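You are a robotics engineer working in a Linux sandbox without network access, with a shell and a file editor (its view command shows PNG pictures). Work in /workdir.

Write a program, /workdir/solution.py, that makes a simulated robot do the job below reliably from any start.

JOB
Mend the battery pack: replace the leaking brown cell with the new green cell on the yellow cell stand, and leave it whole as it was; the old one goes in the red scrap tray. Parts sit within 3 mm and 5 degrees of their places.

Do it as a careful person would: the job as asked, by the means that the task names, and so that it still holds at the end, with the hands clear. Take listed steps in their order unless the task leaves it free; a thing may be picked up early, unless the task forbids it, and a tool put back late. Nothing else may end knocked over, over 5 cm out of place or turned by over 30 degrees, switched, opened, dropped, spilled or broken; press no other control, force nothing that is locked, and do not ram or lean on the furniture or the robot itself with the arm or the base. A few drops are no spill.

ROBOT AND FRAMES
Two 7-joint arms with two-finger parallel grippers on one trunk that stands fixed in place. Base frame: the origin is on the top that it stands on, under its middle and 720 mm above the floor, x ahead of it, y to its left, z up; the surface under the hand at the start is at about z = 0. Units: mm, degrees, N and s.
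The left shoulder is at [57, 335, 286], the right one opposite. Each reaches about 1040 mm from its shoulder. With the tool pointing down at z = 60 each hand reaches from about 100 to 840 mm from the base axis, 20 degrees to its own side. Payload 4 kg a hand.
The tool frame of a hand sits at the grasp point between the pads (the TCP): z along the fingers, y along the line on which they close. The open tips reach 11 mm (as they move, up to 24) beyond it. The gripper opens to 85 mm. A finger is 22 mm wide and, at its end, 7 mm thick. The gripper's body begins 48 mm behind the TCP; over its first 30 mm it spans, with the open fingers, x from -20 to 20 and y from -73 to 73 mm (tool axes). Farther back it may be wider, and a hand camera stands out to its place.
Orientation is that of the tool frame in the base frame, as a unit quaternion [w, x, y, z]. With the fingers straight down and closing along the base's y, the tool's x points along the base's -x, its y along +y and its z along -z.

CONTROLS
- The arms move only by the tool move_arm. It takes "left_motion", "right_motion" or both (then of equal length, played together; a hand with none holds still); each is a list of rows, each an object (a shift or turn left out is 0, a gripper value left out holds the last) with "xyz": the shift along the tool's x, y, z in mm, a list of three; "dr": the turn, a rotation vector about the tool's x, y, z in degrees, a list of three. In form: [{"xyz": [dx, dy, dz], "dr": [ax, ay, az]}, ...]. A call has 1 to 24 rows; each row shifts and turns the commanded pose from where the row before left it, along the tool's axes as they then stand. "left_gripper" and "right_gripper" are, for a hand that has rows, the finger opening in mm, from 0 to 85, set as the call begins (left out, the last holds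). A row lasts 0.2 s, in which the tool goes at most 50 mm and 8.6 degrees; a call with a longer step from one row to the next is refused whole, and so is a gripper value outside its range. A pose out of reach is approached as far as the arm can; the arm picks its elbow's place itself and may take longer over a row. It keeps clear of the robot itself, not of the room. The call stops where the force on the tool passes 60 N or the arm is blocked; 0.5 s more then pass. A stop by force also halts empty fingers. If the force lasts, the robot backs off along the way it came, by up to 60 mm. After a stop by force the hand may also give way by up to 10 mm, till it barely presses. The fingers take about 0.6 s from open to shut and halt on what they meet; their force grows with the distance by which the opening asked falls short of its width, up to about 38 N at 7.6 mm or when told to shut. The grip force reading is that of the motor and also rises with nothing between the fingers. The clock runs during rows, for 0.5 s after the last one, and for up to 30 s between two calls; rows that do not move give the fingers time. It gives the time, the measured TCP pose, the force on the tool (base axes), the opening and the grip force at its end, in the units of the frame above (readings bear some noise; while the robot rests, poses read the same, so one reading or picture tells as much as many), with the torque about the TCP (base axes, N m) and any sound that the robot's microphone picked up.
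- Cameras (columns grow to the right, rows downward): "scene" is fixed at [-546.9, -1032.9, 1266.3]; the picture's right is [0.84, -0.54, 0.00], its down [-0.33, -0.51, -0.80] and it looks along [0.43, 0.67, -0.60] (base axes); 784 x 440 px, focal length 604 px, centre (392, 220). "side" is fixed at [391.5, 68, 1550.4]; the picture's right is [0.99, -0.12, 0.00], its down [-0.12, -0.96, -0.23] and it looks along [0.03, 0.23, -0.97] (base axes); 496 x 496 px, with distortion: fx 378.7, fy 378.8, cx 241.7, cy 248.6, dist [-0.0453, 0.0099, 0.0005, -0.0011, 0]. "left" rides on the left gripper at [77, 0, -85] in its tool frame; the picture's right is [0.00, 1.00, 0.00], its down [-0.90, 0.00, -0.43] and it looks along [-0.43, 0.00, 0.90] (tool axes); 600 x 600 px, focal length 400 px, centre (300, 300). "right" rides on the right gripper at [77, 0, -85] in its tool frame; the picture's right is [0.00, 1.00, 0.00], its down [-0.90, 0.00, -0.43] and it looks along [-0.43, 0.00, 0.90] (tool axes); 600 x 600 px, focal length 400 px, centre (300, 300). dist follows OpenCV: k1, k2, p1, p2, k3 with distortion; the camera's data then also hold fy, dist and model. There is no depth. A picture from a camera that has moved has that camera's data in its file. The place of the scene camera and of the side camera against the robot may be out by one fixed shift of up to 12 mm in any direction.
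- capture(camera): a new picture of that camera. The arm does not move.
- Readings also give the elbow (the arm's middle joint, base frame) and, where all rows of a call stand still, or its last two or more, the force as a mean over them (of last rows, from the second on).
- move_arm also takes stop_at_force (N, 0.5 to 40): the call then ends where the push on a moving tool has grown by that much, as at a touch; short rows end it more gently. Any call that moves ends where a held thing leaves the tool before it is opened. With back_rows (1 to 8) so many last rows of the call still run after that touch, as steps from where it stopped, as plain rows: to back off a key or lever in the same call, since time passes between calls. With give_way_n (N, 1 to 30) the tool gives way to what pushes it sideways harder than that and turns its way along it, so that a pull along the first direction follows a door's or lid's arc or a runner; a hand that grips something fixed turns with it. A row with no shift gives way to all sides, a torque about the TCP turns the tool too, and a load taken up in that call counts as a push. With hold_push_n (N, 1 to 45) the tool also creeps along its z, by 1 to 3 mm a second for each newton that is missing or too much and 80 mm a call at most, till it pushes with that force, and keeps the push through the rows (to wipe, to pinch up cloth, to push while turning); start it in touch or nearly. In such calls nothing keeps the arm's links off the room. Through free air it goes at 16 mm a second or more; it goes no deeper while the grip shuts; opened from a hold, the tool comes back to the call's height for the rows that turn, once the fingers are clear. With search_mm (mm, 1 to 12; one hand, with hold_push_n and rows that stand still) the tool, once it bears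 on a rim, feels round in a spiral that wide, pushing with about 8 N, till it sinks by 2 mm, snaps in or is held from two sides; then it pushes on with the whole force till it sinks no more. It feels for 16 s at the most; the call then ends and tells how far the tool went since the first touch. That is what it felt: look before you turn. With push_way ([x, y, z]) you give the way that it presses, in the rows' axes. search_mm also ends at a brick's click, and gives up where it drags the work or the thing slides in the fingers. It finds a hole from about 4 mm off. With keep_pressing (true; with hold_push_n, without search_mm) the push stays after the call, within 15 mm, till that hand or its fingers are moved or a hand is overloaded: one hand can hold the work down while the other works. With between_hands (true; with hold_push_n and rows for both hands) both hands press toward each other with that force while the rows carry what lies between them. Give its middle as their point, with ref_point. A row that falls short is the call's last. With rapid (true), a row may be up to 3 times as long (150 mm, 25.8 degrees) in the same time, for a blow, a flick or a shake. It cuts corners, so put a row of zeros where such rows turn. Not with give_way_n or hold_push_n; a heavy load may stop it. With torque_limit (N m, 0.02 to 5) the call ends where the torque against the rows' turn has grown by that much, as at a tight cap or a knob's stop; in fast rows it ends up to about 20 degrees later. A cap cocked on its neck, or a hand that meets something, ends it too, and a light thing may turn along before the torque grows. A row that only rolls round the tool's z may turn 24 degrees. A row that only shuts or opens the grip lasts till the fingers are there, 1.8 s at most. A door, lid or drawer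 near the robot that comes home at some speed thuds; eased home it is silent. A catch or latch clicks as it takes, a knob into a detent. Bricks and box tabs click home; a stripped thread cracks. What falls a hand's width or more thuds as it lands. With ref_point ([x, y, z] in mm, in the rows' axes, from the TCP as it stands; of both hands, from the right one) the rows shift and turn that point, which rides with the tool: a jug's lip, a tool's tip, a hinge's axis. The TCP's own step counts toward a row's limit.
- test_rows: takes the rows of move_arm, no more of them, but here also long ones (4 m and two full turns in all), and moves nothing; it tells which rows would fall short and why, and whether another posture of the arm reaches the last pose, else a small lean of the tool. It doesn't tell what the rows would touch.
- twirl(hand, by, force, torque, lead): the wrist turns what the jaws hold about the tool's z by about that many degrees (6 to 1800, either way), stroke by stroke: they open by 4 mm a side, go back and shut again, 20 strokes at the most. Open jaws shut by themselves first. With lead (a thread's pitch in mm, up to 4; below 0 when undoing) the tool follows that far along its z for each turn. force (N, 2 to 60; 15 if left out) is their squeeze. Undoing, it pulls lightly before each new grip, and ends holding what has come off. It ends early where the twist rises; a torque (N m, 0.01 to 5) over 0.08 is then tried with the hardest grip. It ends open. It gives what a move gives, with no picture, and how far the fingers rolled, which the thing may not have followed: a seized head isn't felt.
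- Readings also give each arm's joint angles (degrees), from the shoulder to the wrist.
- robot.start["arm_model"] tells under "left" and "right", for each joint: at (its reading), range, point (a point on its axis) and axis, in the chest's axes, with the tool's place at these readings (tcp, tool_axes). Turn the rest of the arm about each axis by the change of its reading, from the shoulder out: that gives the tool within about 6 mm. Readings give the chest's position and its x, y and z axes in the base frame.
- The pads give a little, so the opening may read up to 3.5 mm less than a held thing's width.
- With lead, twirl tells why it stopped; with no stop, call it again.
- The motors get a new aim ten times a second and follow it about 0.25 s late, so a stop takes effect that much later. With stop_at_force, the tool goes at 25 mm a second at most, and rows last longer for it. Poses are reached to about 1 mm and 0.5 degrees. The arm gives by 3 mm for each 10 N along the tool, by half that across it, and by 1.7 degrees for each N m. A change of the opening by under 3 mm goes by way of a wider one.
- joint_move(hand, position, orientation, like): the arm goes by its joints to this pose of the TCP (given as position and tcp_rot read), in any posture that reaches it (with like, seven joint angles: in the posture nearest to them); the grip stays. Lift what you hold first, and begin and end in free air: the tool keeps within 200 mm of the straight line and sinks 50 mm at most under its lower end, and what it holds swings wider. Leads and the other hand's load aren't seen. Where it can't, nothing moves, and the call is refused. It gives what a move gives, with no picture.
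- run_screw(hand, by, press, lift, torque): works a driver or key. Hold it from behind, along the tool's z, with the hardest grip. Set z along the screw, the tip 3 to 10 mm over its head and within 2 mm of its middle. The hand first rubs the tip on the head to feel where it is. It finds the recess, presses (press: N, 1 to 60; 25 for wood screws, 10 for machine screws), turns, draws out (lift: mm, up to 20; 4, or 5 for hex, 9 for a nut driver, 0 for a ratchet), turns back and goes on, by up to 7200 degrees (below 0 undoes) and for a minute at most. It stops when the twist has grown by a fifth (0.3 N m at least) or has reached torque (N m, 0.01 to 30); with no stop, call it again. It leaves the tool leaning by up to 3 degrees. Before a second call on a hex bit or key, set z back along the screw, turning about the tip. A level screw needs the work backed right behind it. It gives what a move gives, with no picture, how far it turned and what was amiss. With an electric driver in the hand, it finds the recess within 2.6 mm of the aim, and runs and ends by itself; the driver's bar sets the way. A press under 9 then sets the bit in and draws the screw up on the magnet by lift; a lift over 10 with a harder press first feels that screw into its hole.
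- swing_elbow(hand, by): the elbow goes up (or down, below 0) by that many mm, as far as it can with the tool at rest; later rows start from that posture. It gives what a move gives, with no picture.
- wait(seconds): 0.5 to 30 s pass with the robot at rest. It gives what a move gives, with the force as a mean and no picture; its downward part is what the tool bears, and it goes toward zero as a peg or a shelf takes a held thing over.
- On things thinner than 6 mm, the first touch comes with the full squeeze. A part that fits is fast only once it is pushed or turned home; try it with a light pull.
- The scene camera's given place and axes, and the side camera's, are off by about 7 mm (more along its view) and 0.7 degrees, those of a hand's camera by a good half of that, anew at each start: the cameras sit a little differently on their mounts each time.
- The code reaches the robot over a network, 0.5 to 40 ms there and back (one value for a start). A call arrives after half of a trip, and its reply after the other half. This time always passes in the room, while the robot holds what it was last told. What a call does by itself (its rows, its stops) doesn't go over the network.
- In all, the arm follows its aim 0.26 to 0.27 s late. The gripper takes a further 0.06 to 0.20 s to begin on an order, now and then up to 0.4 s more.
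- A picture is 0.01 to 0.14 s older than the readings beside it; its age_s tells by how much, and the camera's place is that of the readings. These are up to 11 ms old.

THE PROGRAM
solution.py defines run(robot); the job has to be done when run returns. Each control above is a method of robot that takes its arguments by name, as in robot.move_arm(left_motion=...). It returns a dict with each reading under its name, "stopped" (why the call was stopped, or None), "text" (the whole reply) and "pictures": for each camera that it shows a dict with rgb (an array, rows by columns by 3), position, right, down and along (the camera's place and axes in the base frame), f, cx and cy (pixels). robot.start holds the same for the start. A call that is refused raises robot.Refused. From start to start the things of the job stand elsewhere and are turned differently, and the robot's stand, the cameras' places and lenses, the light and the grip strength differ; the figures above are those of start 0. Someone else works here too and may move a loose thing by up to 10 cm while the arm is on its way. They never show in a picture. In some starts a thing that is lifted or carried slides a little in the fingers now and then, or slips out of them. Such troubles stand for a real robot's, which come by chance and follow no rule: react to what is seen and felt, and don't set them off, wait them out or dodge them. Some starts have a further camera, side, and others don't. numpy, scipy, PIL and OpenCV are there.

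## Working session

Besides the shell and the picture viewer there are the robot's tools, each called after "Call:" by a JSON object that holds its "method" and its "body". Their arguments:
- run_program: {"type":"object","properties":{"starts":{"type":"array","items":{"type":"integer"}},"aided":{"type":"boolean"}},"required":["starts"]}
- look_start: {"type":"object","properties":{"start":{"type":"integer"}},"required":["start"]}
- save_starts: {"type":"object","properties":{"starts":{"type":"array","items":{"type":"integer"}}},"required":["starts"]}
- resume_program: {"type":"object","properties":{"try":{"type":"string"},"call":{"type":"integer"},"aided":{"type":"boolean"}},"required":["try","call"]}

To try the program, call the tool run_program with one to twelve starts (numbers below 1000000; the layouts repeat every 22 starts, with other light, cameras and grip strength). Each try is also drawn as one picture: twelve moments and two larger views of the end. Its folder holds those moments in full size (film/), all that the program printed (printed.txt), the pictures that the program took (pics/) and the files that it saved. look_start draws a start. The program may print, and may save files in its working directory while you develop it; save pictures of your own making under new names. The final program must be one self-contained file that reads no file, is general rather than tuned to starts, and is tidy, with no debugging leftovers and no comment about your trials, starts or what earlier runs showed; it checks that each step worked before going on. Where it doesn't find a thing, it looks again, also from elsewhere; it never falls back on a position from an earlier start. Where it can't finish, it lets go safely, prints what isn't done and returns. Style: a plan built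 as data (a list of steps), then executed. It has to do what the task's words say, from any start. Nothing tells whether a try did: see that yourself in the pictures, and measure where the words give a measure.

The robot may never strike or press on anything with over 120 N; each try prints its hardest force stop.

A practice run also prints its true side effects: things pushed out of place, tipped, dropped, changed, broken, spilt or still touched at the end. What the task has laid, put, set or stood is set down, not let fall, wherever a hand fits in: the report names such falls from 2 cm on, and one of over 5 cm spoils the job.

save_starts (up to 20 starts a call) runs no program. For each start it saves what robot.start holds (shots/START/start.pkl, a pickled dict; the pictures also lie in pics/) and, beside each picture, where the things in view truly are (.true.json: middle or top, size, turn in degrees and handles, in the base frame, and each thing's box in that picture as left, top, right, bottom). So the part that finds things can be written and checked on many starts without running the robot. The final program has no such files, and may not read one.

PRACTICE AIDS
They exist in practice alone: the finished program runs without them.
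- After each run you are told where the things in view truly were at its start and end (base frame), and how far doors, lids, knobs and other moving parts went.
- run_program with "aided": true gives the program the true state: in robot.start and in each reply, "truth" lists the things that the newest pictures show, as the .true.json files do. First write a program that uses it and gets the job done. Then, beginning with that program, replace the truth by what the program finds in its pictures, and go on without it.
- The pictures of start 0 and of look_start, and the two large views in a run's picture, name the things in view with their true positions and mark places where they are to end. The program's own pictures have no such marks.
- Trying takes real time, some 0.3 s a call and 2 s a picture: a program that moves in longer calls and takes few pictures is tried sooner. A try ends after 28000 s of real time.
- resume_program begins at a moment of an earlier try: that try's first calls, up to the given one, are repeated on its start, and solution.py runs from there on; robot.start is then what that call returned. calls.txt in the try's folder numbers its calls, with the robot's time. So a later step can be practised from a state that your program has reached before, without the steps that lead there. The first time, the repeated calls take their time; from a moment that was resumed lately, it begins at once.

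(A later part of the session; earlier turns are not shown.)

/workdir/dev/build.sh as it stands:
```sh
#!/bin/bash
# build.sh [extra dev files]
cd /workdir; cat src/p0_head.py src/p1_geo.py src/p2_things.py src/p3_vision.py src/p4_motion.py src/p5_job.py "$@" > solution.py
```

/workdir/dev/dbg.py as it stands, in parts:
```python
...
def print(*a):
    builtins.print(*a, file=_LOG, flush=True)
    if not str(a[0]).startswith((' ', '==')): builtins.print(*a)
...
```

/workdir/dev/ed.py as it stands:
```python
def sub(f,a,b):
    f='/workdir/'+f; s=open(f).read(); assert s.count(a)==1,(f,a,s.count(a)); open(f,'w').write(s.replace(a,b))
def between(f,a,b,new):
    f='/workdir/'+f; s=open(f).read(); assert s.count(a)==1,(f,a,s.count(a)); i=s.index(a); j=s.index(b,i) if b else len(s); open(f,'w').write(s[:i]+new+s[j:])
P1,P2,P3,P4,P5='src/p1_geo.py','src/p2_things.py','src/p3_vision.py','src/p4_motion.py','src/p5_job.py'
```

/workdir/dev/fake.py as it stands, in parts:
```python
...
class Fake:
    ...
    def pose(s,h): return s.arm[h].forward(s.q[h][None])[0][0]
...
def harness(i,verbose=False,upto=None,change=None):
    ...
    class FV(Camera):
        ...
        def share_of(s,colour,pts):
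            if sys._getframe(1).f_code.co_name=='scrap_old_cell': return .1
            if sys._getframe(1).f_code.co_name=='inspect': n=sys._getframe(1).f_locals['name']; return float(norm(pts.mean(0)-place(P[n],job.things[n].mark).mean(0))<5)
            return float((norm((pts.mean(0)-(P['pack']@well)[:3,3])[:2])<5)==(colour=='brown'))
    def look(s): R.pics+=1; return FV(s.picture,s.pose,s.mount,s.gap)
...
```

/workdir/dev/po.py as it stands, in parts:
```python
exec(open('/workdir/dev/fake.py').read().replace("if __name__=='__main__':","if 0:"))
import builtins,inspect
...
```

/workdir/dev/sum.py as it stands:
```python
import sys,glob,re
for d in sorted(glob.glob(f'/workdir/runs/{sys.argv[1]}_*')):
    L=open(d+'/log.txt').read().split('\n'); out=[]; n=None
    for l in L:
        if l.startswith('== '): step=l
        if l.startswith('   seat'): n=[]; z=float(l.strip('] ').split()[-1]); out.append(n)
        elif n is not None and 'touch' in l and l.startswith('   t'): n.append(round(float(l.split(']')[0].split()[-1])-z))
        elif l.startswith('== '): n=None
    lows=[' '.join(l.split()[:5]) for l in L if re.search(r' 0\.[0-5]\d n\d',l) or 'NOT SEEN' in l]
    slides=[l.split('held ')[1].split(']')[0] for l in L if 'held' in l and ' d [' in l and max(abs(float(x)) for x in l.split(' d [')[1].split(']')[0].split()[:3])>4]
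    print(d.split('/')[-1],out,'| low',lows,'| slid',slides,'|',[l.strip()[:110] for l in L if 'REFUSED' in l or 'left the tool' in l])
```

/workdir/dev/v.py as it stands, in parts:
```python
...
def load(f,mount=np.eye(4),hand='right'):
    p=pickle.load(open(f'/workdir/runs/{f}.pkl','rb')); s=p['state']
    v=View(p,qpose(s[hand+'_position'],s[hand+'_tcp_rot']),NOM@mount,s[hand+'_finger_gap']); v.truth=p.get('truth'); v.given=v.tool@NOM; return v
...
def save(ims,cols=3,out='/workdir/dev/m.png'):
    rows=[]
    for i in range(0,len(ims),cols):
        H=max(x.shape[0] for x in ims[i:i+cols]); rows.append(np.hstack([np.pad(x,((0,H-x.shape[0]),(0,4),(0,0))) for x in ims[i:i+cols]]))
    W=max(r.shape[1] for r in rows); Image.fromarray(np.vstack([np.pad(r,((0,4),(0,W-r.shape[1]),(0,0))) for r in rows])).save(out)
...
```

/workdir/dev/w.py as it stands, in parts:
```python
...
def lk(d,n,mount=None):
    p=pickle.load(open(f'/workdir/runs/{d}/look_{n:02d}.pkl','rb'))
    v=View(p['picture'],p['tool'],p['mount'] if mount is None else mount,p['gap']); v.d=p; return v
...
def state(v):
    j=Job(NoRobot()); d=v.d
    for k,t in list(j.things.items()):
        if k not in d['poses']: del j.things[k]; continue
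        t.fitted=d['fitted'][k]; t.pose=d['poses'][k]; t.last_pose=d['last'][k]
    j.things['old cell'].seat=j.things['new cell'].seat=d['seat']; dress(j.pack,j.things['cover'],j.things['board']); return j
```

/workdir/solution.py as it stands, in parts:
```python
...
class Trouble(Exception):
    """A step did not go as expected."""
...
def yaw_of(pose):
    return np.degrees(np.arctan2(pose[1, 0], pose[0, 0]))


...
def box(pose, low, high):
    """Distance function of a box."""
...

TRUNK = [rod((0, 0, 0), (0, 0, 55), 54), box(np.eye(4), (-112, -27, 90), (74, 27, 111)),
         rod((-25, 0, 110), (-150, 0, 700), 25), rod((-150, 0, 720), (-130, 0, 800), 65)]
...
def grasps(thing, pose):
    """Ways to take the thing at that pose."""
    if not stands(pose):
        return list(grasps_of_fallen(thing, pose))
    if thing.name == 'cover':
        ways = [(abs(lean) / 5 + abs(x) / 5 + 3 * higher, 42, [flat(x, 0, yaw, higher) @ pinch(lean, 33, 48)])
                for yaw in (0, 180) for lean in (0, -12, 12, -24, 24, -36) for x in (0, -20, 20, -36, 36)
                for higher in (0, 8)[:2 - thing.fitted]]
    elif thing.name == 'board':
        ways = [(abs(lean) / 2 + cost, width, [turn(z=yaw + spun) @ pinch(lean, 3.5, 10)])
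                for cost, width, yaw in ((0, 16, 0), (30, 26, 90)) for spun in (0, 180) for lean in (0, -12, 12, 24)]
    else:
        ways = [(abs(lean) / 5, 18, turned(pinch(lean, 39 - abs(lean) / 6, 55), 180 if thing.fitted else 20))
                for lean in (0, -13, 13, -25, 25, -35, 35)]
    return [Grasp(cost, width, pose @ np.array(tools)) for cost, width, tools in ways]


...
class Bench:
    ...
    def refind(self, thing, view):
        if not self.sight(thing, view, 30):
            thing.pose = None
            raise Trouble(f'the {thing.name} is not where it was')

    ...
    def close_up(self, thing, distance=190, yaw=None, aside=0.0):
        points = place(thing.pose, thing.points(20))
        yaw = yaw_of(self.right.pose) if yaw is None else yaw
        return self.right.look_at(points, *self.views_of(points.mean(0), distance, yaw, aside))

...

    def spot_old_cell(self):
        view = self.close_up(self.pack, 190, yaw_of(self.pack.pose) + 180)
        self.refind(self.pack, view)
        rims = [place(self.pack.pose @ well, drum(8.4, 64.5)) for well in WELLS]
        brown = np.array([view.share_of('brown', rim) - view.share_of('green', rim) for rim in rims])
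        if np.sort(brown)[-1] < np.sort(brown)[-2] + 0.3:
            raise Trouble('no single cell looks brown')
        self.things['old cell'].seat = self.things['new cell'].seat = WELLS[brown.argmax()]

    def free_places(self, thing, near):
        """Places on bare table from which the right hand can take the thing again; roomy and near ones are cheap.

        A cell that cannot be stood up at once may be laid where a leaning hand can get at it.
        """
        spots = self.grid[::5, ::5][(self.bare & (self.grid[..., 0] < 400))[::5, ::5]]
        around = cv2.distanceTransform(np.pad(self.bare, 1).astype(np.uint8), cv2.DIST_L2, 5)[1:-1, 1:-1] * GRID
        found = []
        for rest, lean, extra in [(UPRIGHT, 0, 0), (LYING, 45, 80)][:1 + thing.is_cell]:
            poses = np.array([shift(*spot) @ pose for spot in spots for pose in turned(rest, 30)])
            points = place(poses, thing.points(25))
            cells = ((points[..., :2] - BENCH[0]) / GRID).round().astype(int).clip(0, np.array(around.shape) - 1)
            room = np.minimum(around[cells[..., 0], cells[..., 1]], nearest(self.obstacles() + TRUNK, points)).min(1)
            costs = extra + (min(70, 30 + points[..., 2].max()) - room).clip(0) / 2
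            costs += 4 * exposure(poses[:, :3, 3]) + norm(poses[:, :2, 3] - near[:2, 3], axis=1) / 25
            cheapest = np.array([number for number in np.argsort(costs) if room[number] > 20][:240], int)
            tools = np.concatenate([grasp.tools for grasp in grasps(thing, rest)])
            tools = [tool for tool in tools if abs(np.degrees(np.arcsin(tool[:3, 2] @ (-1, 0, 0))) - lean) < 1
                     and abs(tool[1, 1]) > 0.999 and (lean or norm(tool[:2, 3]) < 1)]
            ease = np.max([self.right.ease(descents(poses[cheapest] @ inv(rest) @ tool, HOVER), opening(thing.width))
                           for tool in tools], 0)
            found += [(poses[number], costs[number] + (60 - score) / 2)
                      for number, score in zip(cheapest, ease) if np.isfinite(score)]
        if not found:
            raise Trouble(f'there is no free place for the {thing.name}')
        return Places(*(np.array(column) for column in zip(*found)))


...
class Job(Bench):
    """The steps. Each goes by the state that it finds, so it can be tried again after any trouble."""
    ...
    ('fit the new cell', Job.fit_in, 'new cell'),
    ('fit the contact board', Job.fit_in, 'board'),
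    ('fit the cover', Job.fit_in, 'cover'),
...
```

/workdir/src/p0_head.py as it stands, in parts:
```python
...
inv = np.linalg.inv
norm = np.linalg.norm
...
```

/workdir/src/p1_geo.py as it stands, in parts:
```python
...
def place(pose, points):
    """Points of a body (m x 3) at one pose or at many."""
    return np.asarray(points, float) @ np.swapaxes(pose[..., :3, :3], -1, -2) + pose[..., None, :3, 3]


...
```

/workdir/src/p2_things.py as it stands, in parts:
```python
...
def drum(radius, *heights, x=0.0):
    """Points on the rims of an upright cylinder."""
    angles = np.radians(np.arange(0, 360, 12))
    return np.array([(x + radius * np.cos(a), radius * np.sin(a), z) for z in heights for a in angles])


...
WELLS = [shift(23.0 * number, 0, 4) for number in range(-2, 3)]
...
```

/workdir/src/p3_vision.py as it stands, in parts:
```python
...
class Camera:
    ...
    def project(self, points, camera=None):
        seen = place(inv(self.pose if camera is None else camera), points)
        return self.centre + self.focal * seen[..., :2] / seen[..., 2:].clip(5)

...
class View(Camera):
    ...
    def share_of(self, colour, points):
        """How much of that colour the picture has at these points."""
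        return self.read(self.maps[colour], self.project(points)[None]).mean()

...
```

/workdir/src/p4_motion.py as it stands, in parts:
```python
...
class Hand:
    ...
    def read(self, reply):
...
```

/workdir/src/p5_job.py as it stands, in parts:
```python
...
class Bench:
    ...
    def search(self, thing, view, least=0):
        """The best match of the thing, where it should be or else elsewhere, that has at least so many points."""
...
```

```bash
cd /workdir; cat > dev/pics.py <<'E'
import sys
from PIL import Image
import numpy as np,glob
d=sys.argv[1]; ims=[np.array(Image.open(glob.glob(f'/workdir/runs/{d}/pics/{int(n):03d}_*.png')[0]).convert('RGB')) for n in sys.argv[2:]]
ims=[(i*1.3).clip(0,255).astype(np.uint8) for i in ims]
while len(ims)%3: ims.append(ims[0]*0)
im=Image.fromarray(np.vstack([np.hstack(ims[i:i+3]) for i in range(0,len(ims),3)])); im.resize((im.width*5//6,im.height*5//6)).save('/workdir/dev/m.png')
E
python3 dev/pics.py 034_start23 107 112 118 123 131 169; cp dev/m.png dev/m2.png; python3 dev/pics.py 034_start58 159 204 206 213 215 218 223 225 227
```

```text
(no output)
```

View /workdir/dev/m2.png

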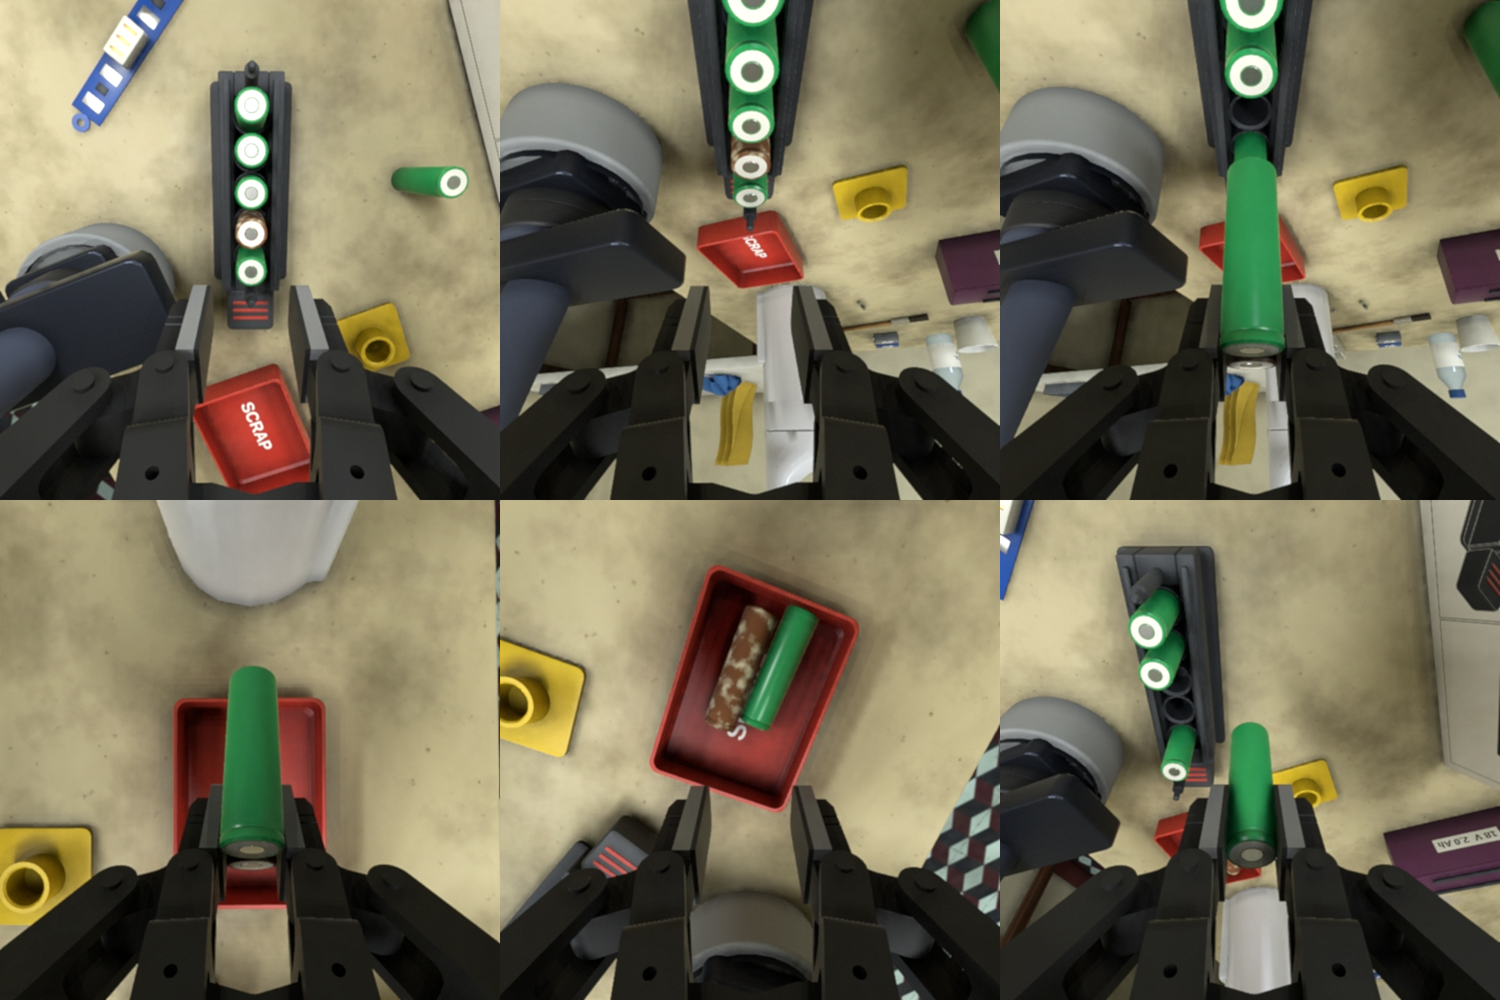

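View /workdir/dev/m.png

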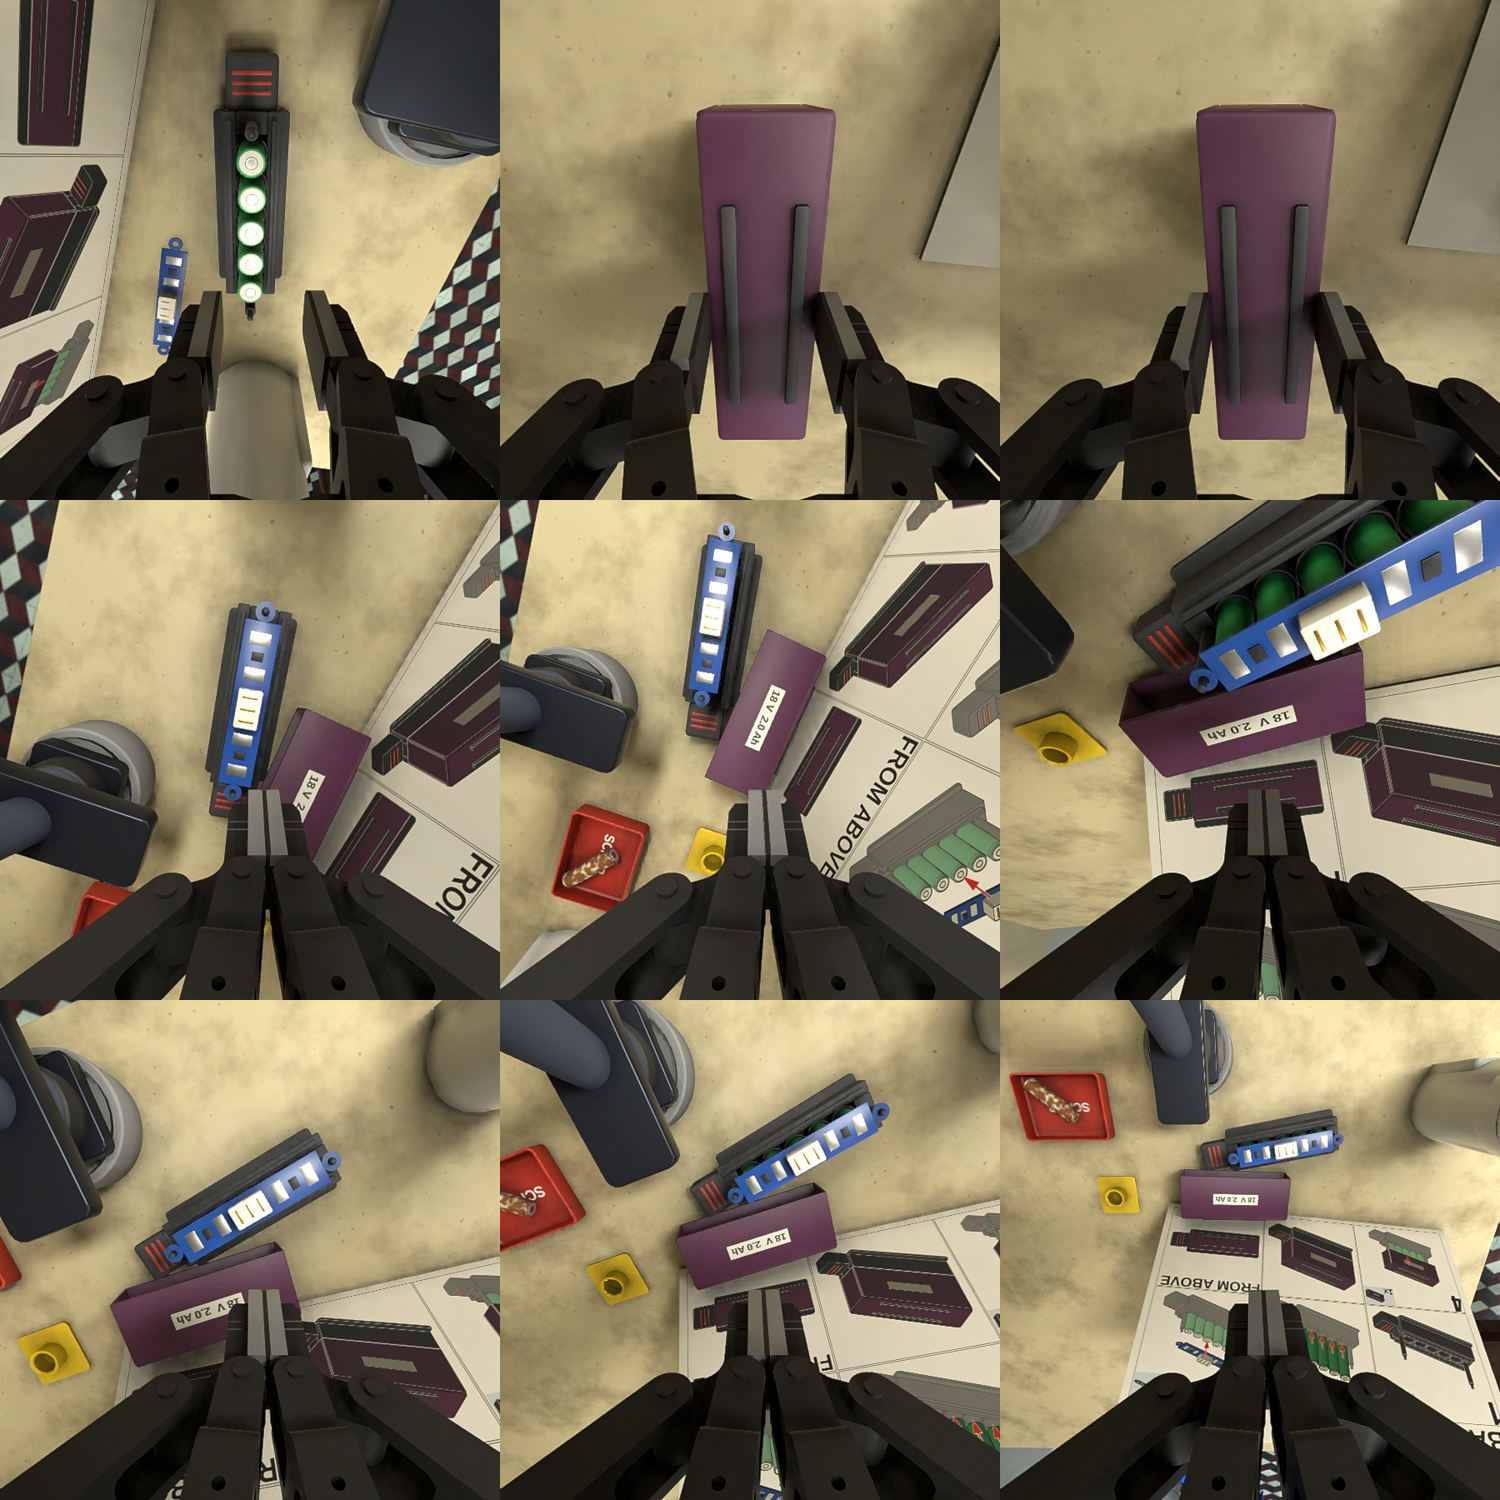

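```bash
cd /workdir; cat > dev/t.py <<'E'
exec(open('/workdir/dev/w.py').read())
for f in sorted(glob.glob('runs/03[03]_*/look_*.pkl')+glob.glob('runs/02[5-8]_*/look_*.pkl')):
    p=pickle.load(open(f,'rb'))
    if p['side']!='right' or p['load'] or p['fitted']['board'] or p['fitted']['cover'] or p['poses']['pack'] is None: continue
    v=lk(f.split('/')[1],int(f[-6:-4])); P=p['poses']['pack']; e=place(inv(P),[v.pose[:3,3]])[0]
    if norm(e[:2])>130 or e[2]<190 or e[2]>300: continue
    j=state(v); m=j.search(j.pack,v)
    if not m: continue
    P=m.pose
    o=[(v.share_of('green',place(P@w,drum(8.4,64.5))),v.share_of('white',place(P@w,drum(5.5,65.4))),v.share_of('brown',place(P@w,drum(8.4,64.5))),v.read(v.free,v.project(place(P@w,drum(8.4,64.5)))[None]).mean()) for w in WELLS]
    print(f[5:],e.round(),int(p['fitted']['old cell']),' '.join('%.1f/%.1f/%.1f%s'%(a,b,c,'' if d>.9 else '*') for a,b,c,d in o))
E
python3 dev/t.py | head -60
```

```text
025_start44/look_14.pkl [ -9.  -1. 211.] 1 0.9/1.0/0.0 1.0/1.0/0.0 1.0/1.0/0.0 0.0/1.0/0.4 1.0/1.0/0.0
025_start44/look_15.pkl [-28.  -1. 256.] 1 1.0/1.0/0.0 1.0/1.0/0.0 1.0/1.0/0.0 0.0/1.0/0.2 0.9/1.0/0.0
025_start44/look_18.pkl [ -9. 114. 224.] 0 0.3/0.9/0.0* 0.0/0.7/0.0* 0.6/1.0/0.0* 0.0/0.8/0.0 0.7/1.0/0.0
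025_start44/look_21.pkl [-14.  -1. 284.] 0 1.0/1.0/0.0 1.0/1.0/0.0 1.0/1.0/0.0 1.0/1.0/0.0 0.9/1.0/0.0
025_start44/look_24.pkl [-14.  -1. 284.] 0 0.0/0.5/0.0 0.0/0.5/0.0 0.0/1.0/0.0 0.0/0.5/0.0 0.0/0.5/0.0
025_start45/look_14.pkl [-46.   2. 204.] 1 1.0/1.0/0.0 1.0/1.0/0.0 1.0/1.0/0.0 0.0/1.0/0.3 0.7/1.0/0.0
025_start45/look_15.pkl [-80.  -2. 197.] 1 0.6/0.7/0.0* 0.9/1.0/0.0 0.8/1.0/0.0 0.0/1.0/0.3 0.6/1.0/0.0
025_start45/look_18.pkl [ -0.  99. 224.] 0 0.1/0.0/0.0* 0.0/0.0/0.0* 0.0/0.0/0.0* 0.0/0.0/0.0* 0.0/0.0/0.0*
025_start45/look_22.pkl [ 70.  -1. 223.] 0 0.6/1.0/0.0 0.8/1.0/0.0 0.9/1.0/0.0 1.0/1.0/0.0 1.0/1.0/0.0
025_start45/look_25.pkl [ 70.  -1. 222.] 0 0.0/0.6/0.0 0.0/0.9/0.0 0.0/0.9/0.0 0.0/0.5/0.0 0.0/0.5/0.0
025_start46/look_14.pkl [-47.  -1. 204.] 1 1.0/1.0/0.0 1.0/1.0/0.0 1.0/1.0/0.0 0.0/1.0/0.4 0.7/1.0/0.0
025_start46/look_15.pkl [-32.  -2. 255.] 1 0.9/1.0/0.0 1.0/1.0/0.0 1.0/1.0/0.0 0.0/1.0/0.2 0.8/1.0/0.0
025_start46/look_24.pkl [ 31.   2. 284.] 0 0.4/1.0/0.0 0.5/1.0/0.0 0.8/1.0/0.0 1.0/1.0/0.0 1.0/1.0/0.0
025_start46/look_27.pkl [ 30.   2. 284.] 0 0.0/0.7/0.0 0.0/0.7/0.0 0.0/0.8/0.0 0.0/0.5/0.0 0.0/0.5/0.0
025_start47/look_14.pkl [ -9.   1. 211.] 1 0.9/1.0/0.0 1.0/1.0/0.0 1.0/1.0/0.0 0.0/1.0/0.4 1.0/1.0/0.0
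025_start47/look_15.pkl [-31.   2. 251.] 1 0.9/1.0/0.0 1.0/1.0/0.0 1.0/1.0/0.0 0.0/1.0/0.2 0.9/1.0/0.0
025_start47/look_21.pkl [-53.   2. 223.] 0 1.0/1.0/0.0 1.0/1.0/0.0 1.0/1.0/0.0 1.0/1.0/0.0 0.7/1.0/0.0
025_start47/look_24.pkl [-53.   2. 222.] 0 0.0/0.5/0.0 0.0/0.5/0.0 0.0/0.8/0.0 0.0/0.9/0.0 0.0/0.6/0.0
025_start49/look_14.pkl [-47.  -1. 204.] 1 1.0/1.0/0.0 1.0/1.0/0.0 1.0/1.0/0.0 0.0/1.0/0.3 0.7/1.0/0.0
025_start49/look_15.pkl [-79.   0. 196.] 1 0.6/0.6/0.0* 0.9/1.0/0.0 0.7/1.0/0.0 0.0/1.0/0.3 0.6/1.0/0.0
025_start49/look_21.pkl [-53.  -1. 223.] 0 1.0/1.0/0.0 1.0/1.0/0.0 1.0/1.0/0.0 0.8/1.0/0.0 0.7/1.0/0.0
025_start49/look_24.pkl [-53.  -0. 224.] 0 0.0/0.5/0.0 0.0/0.5/0.0 0.0/0.8/0.0 0.0/0.8/0.0 0.0/0.6/0.0
025_start51/look_14.pkl [-47.   1. 203.] 1 1.0/1.0/0.0 1.0/1.0/0.0 1.0/1.0/0.0 0.0/1.0/0.3 0.8/1.0/0.0
025_start51/look_15.pkl [-34.  -1. 260.] 1 1.0/1.0/0.0 1.0/1.0/0.0 1.0/1.0/0.0 0.0/1.0/0.3 1.0/1.0/0.0
025_start51/look_21.pkl [-14.   1. 284.] 0 0.9/1.0/0.0 1.0/1.0/0.0 1.0/1.0/0.0 1.0/1.0/0.0 1.0/1.0/0.0
025_start51/look_24.pkl [-13.  -0. 284.] 0 0.0/0.5/0.0 0.0/0.5/0.0 0.0/1.0/0.0 0.0/0.5/0.0 0.0/0.5/0.0
025_start55/look_14.pkl [ -7.  -0. 211.] 1 1.0/1.0/0.0 1.0/1.0/0.0 1.0/1.0/0.0 0.0/1.0/0.4 0.9/1.0/0.0
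025_start55/look_15.pkl [-30.  -3. 254.] 1 1.0/1.0/0.0 1.0/1.0/0.0 1.0/1.0/0.0 0.0/1.0/0.2 0.9/1.0/0.0
025_start55/look_18.pkl [-76. -98. 223.] 0 0.0/0.0/0.0* 0.0/0.0/0.0* 0.0/0.0/0.0* 0.0/0.0/0.0* 0.0/0.0/0.0*
025_start55/look_19.pkl [-100.  -43.  191.] 0 0.5/0.5/0.0* 0.1/0.0/0.0* 0.0/0.0/0.0* 0.0/0.0/0.0* 0.0/0.0/0.0*
025_start55/look_21.pkl [-14.  -1. 284.] 0 1.0/1.0/0.0 1.0/1.0/0.0 0.9/1.0/0.0 0.8/1.0/0.0 0.8/1.0/0.0
025_start55/look_24.pkl [-13.   0. 285.] 0 0.0/0.6/0.0 0.0/0.6/0.0 0.0/1.0/0.0 0.0/0.5/0.0 0.0/0.5/0.0
025_start56/look_14.pkl [-47.  -0. 204.] 1 1.0/1.0/0.0 1.0/1.0/0.0 1.0/1.0/0.0 0.0/1.0/0.4 0.7/1.0/0.0
025_start56/look_15.pkl [-33.  -1. 249.] 1 0.7/1.0/0.0 0.9/1.0/0.0 1.0/1.0/0.0 0.0/1.0/0.3 0.9/1.0/0.0
025_start60/look_15.pkl [-47.  -0. 203.] 1 1.0/1.0/0.0 1.0/1.0/0.0 0.9/1.0/0.0 0.0/1.0/0.2 0.7/1.0/0.0
025_start60/look_16.pkl [-31.  -3. 260.] 1 0.8/1.0/0.0 0.8/1.0/0.0 0.9/1.0/0.0 0.0/1.0/0.1 0.8/1.0/0.0
025_start60/look_19.pkl [-63.  52. 224.] 0 0.8/1.0/0.0* 0.9/1.0/0.0 0.8/1.0/0.0 0.0/0.7/0.0* 0.0/0.5/0.0*
025_start60/look_22.pkl [-12.  -1. 285.] 0 0.8/1.0/0.0 0.9/1.0/0.0 1.0/1.0/0.0 0.9/1.0/0.0 0.9/1.0/0.0
025_start60/look_25.pkl [-13.  -0. 284.] 0 0.0/0.6/0.0 0.0/0.5/0.0 0.0/1.0/0.0 0.0/0.5/0.0 0.0/0.5/0.0
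025_start61/look_16.pkl [ -8.   0. 211.] 1 1.0/1.0/0.0 1.0/1.0/0.0 1.0/1.0/0.0 0.0/1.0/0.4 1.0/1.0/0.0
025_start61/look_17.pkl [-32.  -1. 251.] 1 1.0/1.0/0.0 1.0/1.0/0.0 1.0/1.0/0.0 0.0/1.0/0.2 0.9/1.0/0.0
025_start61/look_23.pkl [-52.   0. 224.] 0 1.0/1.0/0.0 1.0/1.0/0.0 1.0/1.0/0.0 0.8/1.0/0.0 0.8/1.0/0.0
025_start61/look_26.pkl [ 69.  -1. 223.] 0 0.0/0.6/0.0 0.0/0.9/0.0 0.0/0.9/0.0 0.0/0.5/0.0 0.0/0.5/0.0
028_start46/look_16.pkl [-47.  -1. 204.] 1 1.0/1.0/0.0 1.0/1.0/0.0 1.0/1.0/0.0 0.0/1.0/0.4 0.7/1.0/0.0
028_start46/look_17.pkl [-32.  -1. 256.] 1 0.9/1.0/0.0 1.0/1.0/0.0 1.0/1.0/0.0 0.0/1.0/0.2 0.9/1.0/0.0
028_start46/look_33.pkl [-14.  -0. 284.] 0 0.6/1.0/0.0 0.9/1.0/0.0 1.0/1.0/0.0 0.8/1.0/0.0 0.9/1.0/0.0
028_start46/look_38.pkl [ 30.   1. 284.] 0 0.0/0.6/0.0 0.0/0.6/0.0 0.0/0.9/0.0 0.0/0.5/0.0 0.0/0.5/0.0
028_start56/look_16.pkl [-46.  -0. 204.] 1 1.0/1.0/0.0 1.0/1.0/0.0 1.0/1.0/0.0 0.0/1.0/0.4 0.7/1.0/0.0
028_start56/look_17.pkl [-33.  -0. 249.] 1 0.8/1.0/0.0 1.0/1.0/0.0 1.0/1.0/0.0 0.0/1.0/0.3 0.9/1.0/0.0
028_start56/look_33.pkl [-52.  -0. 223.] 0 1.0/1.0/0.0 1.0/1.0/0.0 1.0/1.0/0.0 0.9/1.0/0.0 0.7/1.0/0.0
028_start56/look_34.pkl [-71. -89. 234.] 0 0.8/1.0/0.0 0.8/1.0/0.0 0.7/1.0/0.0 0.7/1.0/0.0 0.7/1.0/0.0
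028_start56/look_38.pkl [-53.   0. 223.] 0 0.0/0.6/0.0 0.0/0.5/0.0 0.0/0.8/0.0 0.0/0.9/0.0 0.0/0.6/0.0
028_start60/look_19.pkl [-46.  -1. 203.] 1 1.0/1.0/0.0 1.0/1.0/0.0 1.0/1.0/0.0 0.0/1.0/0.2 0.8/1.0/0.0
028_start60/look_20.pkl [-30.  -4. 260.] 1 1.0/1.0/0.0 1.0/1.0/0.0 1.0/1.0/0.0 0.0/1.0/0.1 0.9/1.0/0.0
028_start60/look_28.pkl [-13.  -1. 284.] 0 1.0/1.0/0.0 1.0/1.0/0.0 0.9/1.0/0.0 0.9/1.0/0.0 0.9/1.0/0.0
028_start60/look_29.pkl [ -73. -100.  234.] 0 0.6/1.0/0.0 0.0/0.4/0.0* 0.3/0.4/0.0* 0.5/0.6/0.0* 0.4/0.8/0.0*
028_start60/look_33.pkl [-14.  -1. 284.] 0 0.0/0.5/0.0 0.0/0.5/0.0 0.0/1.0/0.0 0.0/0.5/0.0 0.0/0.5/0.0
028_start61/look_18.pkl [ -6.   0. 211.] 1 1.0/1.0/0.0 1.0/1.0/0.0 1.0/1.0/0.0 0.0/1.0/0.4 1.0/1.0/0.0
028_start61/look_19.pkl [-31.  -0. 251.] 1 1.0/1.0/0.0 1.0/1.0/0.0 1.0/1.0/0.0 0.0/1.0/0.2 0.8/1.0/0.0
028_start61/look_27.pkl [-52.  -0. 224.] 0 1.0/1.0/0.0 1.0/1.0/0.0 1.0/1.0/0.0 0.9/1.0/0.0 0.8/1.0/0.0Exception ignored on flushing sys.stdout:
BrokenPipeError: [Errno 32] Broken pipe
```

```bash
cd /workdir; cat > dev/t.py <<'E'
exec(open('/workdir/dev/ed.py').read())
sub(P5,"for lean in (0, -13, 13, -25, 25, -35, 35)]","for lean in (0, -13, 13, -25, 25)]    # leaning more, the pads would catch the next cell too")
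sub(P1,"box(np.eye(4), (-112, -27, 90), (74, 27, 111))","box(np.eye(4), (-112, -25, 90), (72, 25, 110))")
between(P5,"    def spot_old_cell(self):","    def free_places(",'''    def greenness(self):
        """Looks into the open pack. Tells for each well how much more green than brown the rim of its cell is."""
        view = self.close_up(self.pack, 190, yaw_of(self.pack.pose) + 180)
        self.refind(self.pack, view)
        rims = [place(self.pack.pose @ well, drum(8.4, 64.5)) for well in WELLS]
        return np.array([view.share_of('green', rim) - view.share_of('brown', rim) for rim in rims])

    def spot_old_cell(self):
        greenness = self.greenness()
        if np.sort(greenness)[0] > np.sort(greenness)[1] - 0.3:
            raise Trouble('no single cell looks brown')
        self.things['old cell'].seat = self.things['new cell'].seat = WELLS[greenness.argmin()]

    def check_cells(self):
        if self.greenness().min() < 0.2:
            raise Trouble('a well holds no green cell')

''')
sub(P5,"""    ('fit the contact board',""","""    ('see that the pack holds five green cells', Job.check_cells),
    ('fit the contact board',""")
sub('dev/fake.py',"""            return float((norm((pts""","""            if sys._getframe(2).f_code.co_name=='check_cells' or sys._getframe(3).f_code.co_name=='check_cells': return float(colour=='green')
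            return float((norm((pts""")
E
python3 dev/t.py; python3 dev/fake.py 1 | cut -c1-250; python3 dev/mkdrop.py "{14: [], 1: [], 0: [('cover', 1, 2, 60, 0, 0)], 3: [('board', 1, 1, 60, 0, 60)]}" && dev/build.sh dev/dbg.py dev/drop.py && python3 -m py_compile solution.py && echo built
```

```text
raise the hands: cpu 0.0 sim 4
find the things on the bench: cpu 0.2 sim 11
calibrate the hand camera: cpu 0.6 sim 20
look at the new cell: cpu 0.5 sim 1
take the cover off: cpu 4.6 sim 72
take the contact board off: cpu 5.2 sim 26
find the leaking cell: cpu 0.3 sim 3
put the leaking cell in the scrap tray: cpu 1.2 sim 34
fit the new cell: cpu 1.4 sim 32
see that the pack holds five green cells: cpu 0.1 sim 9
fit the contact board: cpu 1.5 sim 23
fit the cover: cpu 2.0 sim 39
press the cover home and try it: cpu 0.9 sim 14
take the hands away: cpu 0.0 sim 7
1 cpu19 sim296 c151 p37 hold44 l^cover:0 v315,-250l0t0h96 r^board:0 v90,150l0t0h127 r^old:25 v36,-198l37t62h102 r^new:13 v124,10l13t0h108 r^board:0 v132,31l0t0h102 r^cover:0 v132,31l0t0h102 r^cover:0 v132,31l0t0h0
built
```

Call:
{"method": "run_program", "body": {"starts": [58,23,0,3], "aided": true}}

```text
start 58: the program ran to its end; ended at 338 s after 188 calls; force stops 0; side effects: none; picture: runs/035_start58/film.png
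truly, at the start (base frame, mm): battery pack case middle [111.0, 94.0, 39.0], turned -78.0 degrees; green cell middle [177.0, -189.0, 33.0], turned 112.0 degrees; pack cover middle [108.0, 111.0, 61.0], turned -78.0 degrees; red scrap tray top [60.0, -170.0, 3.0], turned -90.0 degrees; leaflet middle [311.0, 147.0, 133.0], turned -97.0 degrees; yellow cell stand middle [180.0, -125.0, 10.0], turned -90.0 degrees
truly, at the end (base frame, mm): battery pack case middle [111.0, 95.0, 39.0], turned -78.0 degrees; green cell middle [113.0, 90.0, 37.0], turned -3.0 degrees; pack cover middle [108.0, 112.0, 61.0], turned -78.0 degrees; leaking brown cell middle [57.0, -190.0, 12.0], turned 138.0 degrees; red scrap tray top [60.0, -170.0, 3.0], turned -90.0 degrees; alcohol bottle cap middle [280.0, -660.0, 117.0], turned 90.0 degrees; parts washing cup middle [320.0, -560.0, 25.0], turned 90.0 degrees; cleaning alcohol bottle middle [280.0, -660.0, 58.0], turned 90.0 degrees; dusting brush middle [148.0, -515.0, 4.0], turned 10.0 degrees; blackened fuse middle [150.0, -400.0, 3.0], turned 100.0 degrees
truly, parts that move: spares drawer slides from 0 (shut) to 280 (open) mm: 0 at the start, 0 to 0 on the way, 0 at the end; tool drawer slides from 0 (shut) to 280 (open) mm: 0 at the start, 0 to 0 on the way, 0 at the end
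The pack is mended.

start 23: the program ran to its end; ended at 356 s after 194 calls; force stops 0; side effects: none; picture: runs/035_start23/film.png
truly, at the start (base frame, mm): battery pack case middle [126.0, 15.0, 39.0], turned -111.0 degrees; green cell middle [242.0, -5.0, 33.0], turned 158.0 degrees; pack cover middle [132.0, 31.0, 61.0], turned -111.0 degrees; red scrap tray top [60.0, -170.0, 3.0], turned -90.0 degrees; leaflet middle [396.0, 69.0, 133.0], turned -88.0 degrees; yellow cell stand middle [180.0, -125.0, 10.0], turned -90.0 degrees
truly, at the end (base frame, mm): battery pack case middle [123.0, 15.0, 39.0], turned -113.0 degrees; green cell middle [121.0, 10.0, 37.0], turned 0.0 degrees; pack cover middle [130.0, 31.0, 61.0], turned -113.0 degrees; leaking brown cell middle [53.0, -184.0, 12.0], turned 141.0 degrees; red scrap tray top [60.0, -170.0, 3.0], turned -90.0 degrees; alcohol bottle cap middle [280.0, -660.0, 117.0], turned 90.0 degrees; parts washing cup middle [320.0, -560.0, 25.0], turned 90.0 degrees; cleaning alcohol bottle middle [280.0, -660.0, 58.0], turned 90.0 degrees; dusting brush middle [148.0, -515.0, 4.0], turned 10.0 degrees; blackened fuse middle [150.0, -400.0, 3.0], turned 100.0 degrees
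truly, parts that move: spares drawer slides from 0 (shut) to 280 (open) mm: 0 at the start, 0 to 0 on the way, 0 at the end; tool drawer slides from 0 (shut) to 280 (open) mm: 0 at the start, 0 to 0 on the way, 0 at the end
The pack is mended.

start 0: the program ran to its end; ended at 449 s after 226 calls; force stops 0; side effects: none; picture: runs/035_start0/film.png
truly, at the start (base frame, mm): battery pack case middle [150.0, 48.0, 39.0], turned -106.0 degrees; green cell middle [248.0, 41.0, 33.0], turned -26.0 degrees; pack cover middle [155.0, 65.0, 61.0], turned -106.0 degrees; red scrap tray top [60.0, -170.0, 3.0], turned -90.0 degrees; leaflet middle [393.0, 160.0, 133.0], turned -93.0 degrees; yellow cell stand middle [180.0, -125.0, 10.0], turned -90.0 degrees
truly, at the end (base frame, mm): battery pack case middle [151.0, 51.0, 39.0], turned -106.0 degrees; green cell middle [150.0, 46.0, 37.0], turned -144.0 degrees; pack cover middle [156.0, 68.0, 61.0], turned -106.0 degrees; leaking brown cell middle [50.0, -180.0, 12.0], turned -38.0 degrees; red scrap tray top [60.0, -170.0, 3.0], turned -90.0 degrees; alcohol bottle cap middle [280.0, -660.0, 117.0], turned 90.0 degrees; parts washing cup middle [320.0, -560.0, 25.0], turned 90.0 degrees; cleaning alcohol bottle middle [280.0, -660.0, 58.0], turned 90.0 degrees; dusting brush middle [148.0, -515.0, 4.0], turned 10.0 degrees; blackened fuse middle [150.0, -400.0, 3.0], turned 100.0 degrees
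truly, parts that move: spares drawer slides from 0 (shut) to 280 (open) mm: 0 at the start, 0 to 0 on the way, 0 at the end; tool drawer slides from 0 (shut) to 280 (open) mm: 0 at the start, 0 to 0 on the way, 0 at the end
take the cover off: the left arm has lost the cover
The pack is mended.

start 3: the program ran to its end; ended at 348 s after 195 calls; force stops 0; side effects: none; picture: runs/035_start3/film.png
truly, at the start (base frame, mm): battery pack case middle [175.0, 170.0, 39.0], turned -88.0 degrees; green cell middle [209.0, -7.0, 33.0], turned -6.0 degrees; pack cover middle [174.0, 187.0, 61.0], turned -88.0 degrees; red scrap tray top [60.0, -170.0, 3.0], turned -90.0 degrees; leaflet middle [400.0, 99.0, 133.0], turned -90.0 degrees; soldering station switch middle [764.0, 669.0, 47.0], slid to 0.0 (shut 0.0, open 8.0); yellow cell stand middle [180.0, -125.0, 10.0], turned -90.0 degrees; soldering station plug middle [774.0, 500.0, 20.0], turned 90.0 degrees; soldering heat dial middle [808.0, 667.0, 48.0], turned to 0.0 degrees (shut 0.0, open 120.0); soldering station middle [788.0, 635.0, 12.0], turned -180.0 degrees; soldering station cord middle [818.0, 516.0, 38.0]
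truly, at the end (base frame, mm): battery pack case middle [174.0, 169.0, 39.0], turned -88.0 degrees; pack cover middle [173.0, 187.0, 61.0], turned -88.0 degrees; leaking brown cell middle [57.0, -189.0, 12.0], turned -39.0 degrees; red scrap tray top [60.0, -170.0, 3.0], turned -90.0 degrees; alcohol bottle cap middle [280.0, -660.0, 117.0], turned 90.0 degrees; parts washing cup middle [320.0, -560.0, 25.0], turned 90.0 degrees; cleaning alcohol bottle middle [280.0, -660.0, 58.0], turned 90.0 degrees; dusting brush middle [148.0, -515.0, 4.0], turned 10.0 degrees; blackened fuse middle [150.0, -400.0, 3.0], turned 100.0 degrees
truly, parts that move: soldering station switch slides from 0 (shut) to 8 (open) mm: 0 at the start, 0 to 0 on the way, 0 at the end; soldering heat dial turns from 0 (shut) to 120 (open) degrees: 0 at the start, 0 to 0 on the way, 0 at the end; spares drawer slides from 0 (shut) to 280 (open) mm: 0 at the start, 0 to 0 on the way, 0 at the end; tool drawer slides from 0 (shut) to 280 (open) mm: 0 at the start, 0 to 0 on the way, 0 at the end
take the contact board off: the right arm has lost the board
The pack is mended.
```

```bash
cd /workdir; python3 dev/sum.py 035 | cut -c1-400; sed -n '/DROPPED/,/== take the contact/p' runs/035_start0/log.txt | cut -c1-170; grep -n "cover" runs/035_start0/log.txt | tail -22 | cut -c1-170; sed -n '/DROPPED/,/== find the leak/p' runs/035_start3/log.txt | cut -c1-170;  grep -n "board" runs/035_start3/log.txt | tail -8 | cut -c1-170
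```

```text
035_start0 [[0], [1], [0]] | low ['#1 new cell NOT SEEN'] | slid [] | []
035_start23 [[0], [0], [6, 0]] | low ['#1 new cell NOT SEEN', '#18 held old cell 0.52'] | slid [] | []
035_start3 [[0], [0], [0]] | low [] | slid ['new cell 0.96 n87 d [ 0.1  0.1  5.9  0.4 -0.1 -0. '] | []
035_start58 [[0], [0], [0]] | low ['#18 held old cell 0.57'] | slid ['cover 0.89 n504 d [-0.6 -0.1  6.2  0.2  0.3  0. '] | []
  DROPPED ('cover', 1, 2, 60, 0, 0) [ 289.7 -200.2   44.7]
take the cover off: the left arm has lost the cover
  #12 pack 0.96 n420 [149.9  48.1  39. ] err [-0.1  0.1  0. ] yaw -106.5/-106.0 tilt 0.0/0
  #13 cover 0.74 n130 [ 216.4 -159.    20.8] err [-0.6  1.  -3.2] yaw -116.6/-117.0 tilt 90.0/85
== take the cover off t135 c62
== take the contact board off t135 c62
26:   grasp left cover gap 41.8 tcp [155.1  64.5  85.9] lean 0 F[ 0.4 -0.   0.2]
30:  #11 held cover 0.92 n477 d [0. 0. 0. 0. 0. 0.] [153.9  64.3 121.8] err [-0.1 -0.7 -0.2] yaw -106.4/-106.0 tilt 0.1/0
31:  DROPPED ('cover', 1, 2, 60, 0, 0) [ 289.7 -200.2   44.7]
32:take the cover off: the left arm has lost the cover
34:  #13 cover 0.74 n130 [ 216.4 -159.    20.8] err [-0.6  1.  -3.2] yaw -116.6/-117.0 tilt 90.0/85
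35:== take the cover off t135 c62
76:== fit the cover t284 c145
77:  #33 cover 0.83 n195 [ 214.8 -158.5   20.8] err [-2.2  1.5 -3.2] yaw -116.8/-117.0 tilt 90.0/85
78:  #34 cover 0.74 n177 [ 217.8 -162.1   20.8] err [ 0.8 -2.1 -3.2] yaw -116.7/-117.0 tilt 90.0/85
79:   grasp right cover gap 60.8 tcp [ 247.4 -106.1   37. ] lean 0 F[ 0.1 -0.1  0. ]
80:  #35 held cover 0.80 n77 d [ 0.7  0.  -1.5  0.4 -0.7 -0.1] [ 217.5 -161.5   68.4] err [ 0.5 -1.5 -0.6] yaw -116.8/-117.0 tilt 89.2/85
81:  #36 held cover 0.85 n81 d [-0.  0.  0.  0. -0. -0.] [ 308.5 -124.2  136.6] err [-0.5 -0.2 -1.4] yaw -179.3/180.0 tilt 44.9/41
82:   grasp left cover gap 42.3 tcp [ 307.8 -105.   154.9] lean 45 F[-0.6 -0.1  0.7]
83:  #37 held cover 0.94 n499 d [-1.5 -0.6 -0.5 -0.4  0.4  0.5] [ 288.9 -201.    76.7] err [-1.1 -0.  -0.3] yaw 59.5/60.0 tilt 0.7/1
85:  #38 cover 0.99 n487 [ 289.9 -200.8   31. ] err [-0.1  0.2  0. ] yaw 60.2/60.0 tilt 0.0/0
86:  #39 cover 0.98 n542 [ 290.2 -200.5   31. ] err [0.2 0.5 0. ] yaw 60.2/60.0 tilt 0.0/0
87:   grasp right cover gap 42.0 tcp [ 289.1 -200.5   56.7] lean 0 F[0.2 0.2 0.4]
88:  #40 held cover 0.95 n523 d [ 0.  0. -0. -0. -0. -0.] [ 290.2 -199.7   76.3] err [0.2 0.3 0.3] yaw 60.2/60.0 tilt 0.3/0
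89:  #41 held cover 0.77 n423 d [ 0.  0. -0. -0. -0. -0.] [242.7  41.1 133.3] err [-0.3  0.1  0.3] yaw -106.1/-106.0 tilt 0.1/0
94:  #42 cover 0.96 n517 [155.1  67.1  61.4] err [-0.9  0.1  0.4] yaw -106.2/-106.0 tilt 0.7/0
95:== press the cover home and try it t426 c209
97:   grasp right cover gap 41.9 tcp [156.2  66.5  86.5] lean 0 F[-0.5 -0.6  0.3]
  DROPPED ('board', 1, 1, 60, 0, 60) [122.4 140.3  92.8]
take the contact board off: the right arm has lost the board
  #15 pack 0.95 n265 [174.2 169.2  39. ] err [ 0.2 -0.8  0. ] yaw -87.8/-88.0 tilt 0.0/0
  #16 board 0.88 n105 [12.3 88.8  7. ] err [ 0.3 -0.2  0. ] yaw -48.3/-48.0 tilt 0.0/0
== take the contact board off t152 c79
== find the leaking cell t152 c79
41:== take the contact board off t152 c79
65:== fit the contact board t234 c126
66:  #28 board 0.81 n148 [12.9 89.5  7. ] err [0.9 0.5 0. ] yaw -48.2/-48.0 tilt 0.0/0
67:  #29 board 1.00 n225 [12.  89.5  7. ] err [ 0.   0.5 -0. ] yaw -48.4/-48.0 tilt 0.0/0
68:   grasp right board gap 16.0 tcp [10.3 93.2 29.6] lean 12 F[0.3 0.1 0.1]
69:  #30 held board 0.99 n167 d [-0.  0. -0.  0. -0. -0.] [11.9 89.2 50.9] err [-0.1  0.2 -0.1] yaw -48.4/-48.0 tilt 0.3/0
70:  #31 held board 0.99 n163 d [-0.  0. -0.  0. -0. -0.] [243.7 188.7 108.9] err [-0.3  0.7 -0.1] yaw -87.4/-87.0 tilt 0.1/0
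75:  #32 board 1.00 n205 [173.2 185.9  77.6] err [0.2 0.9 1.6] yaw -87.8/-88.0 tilt 1.4/0
```

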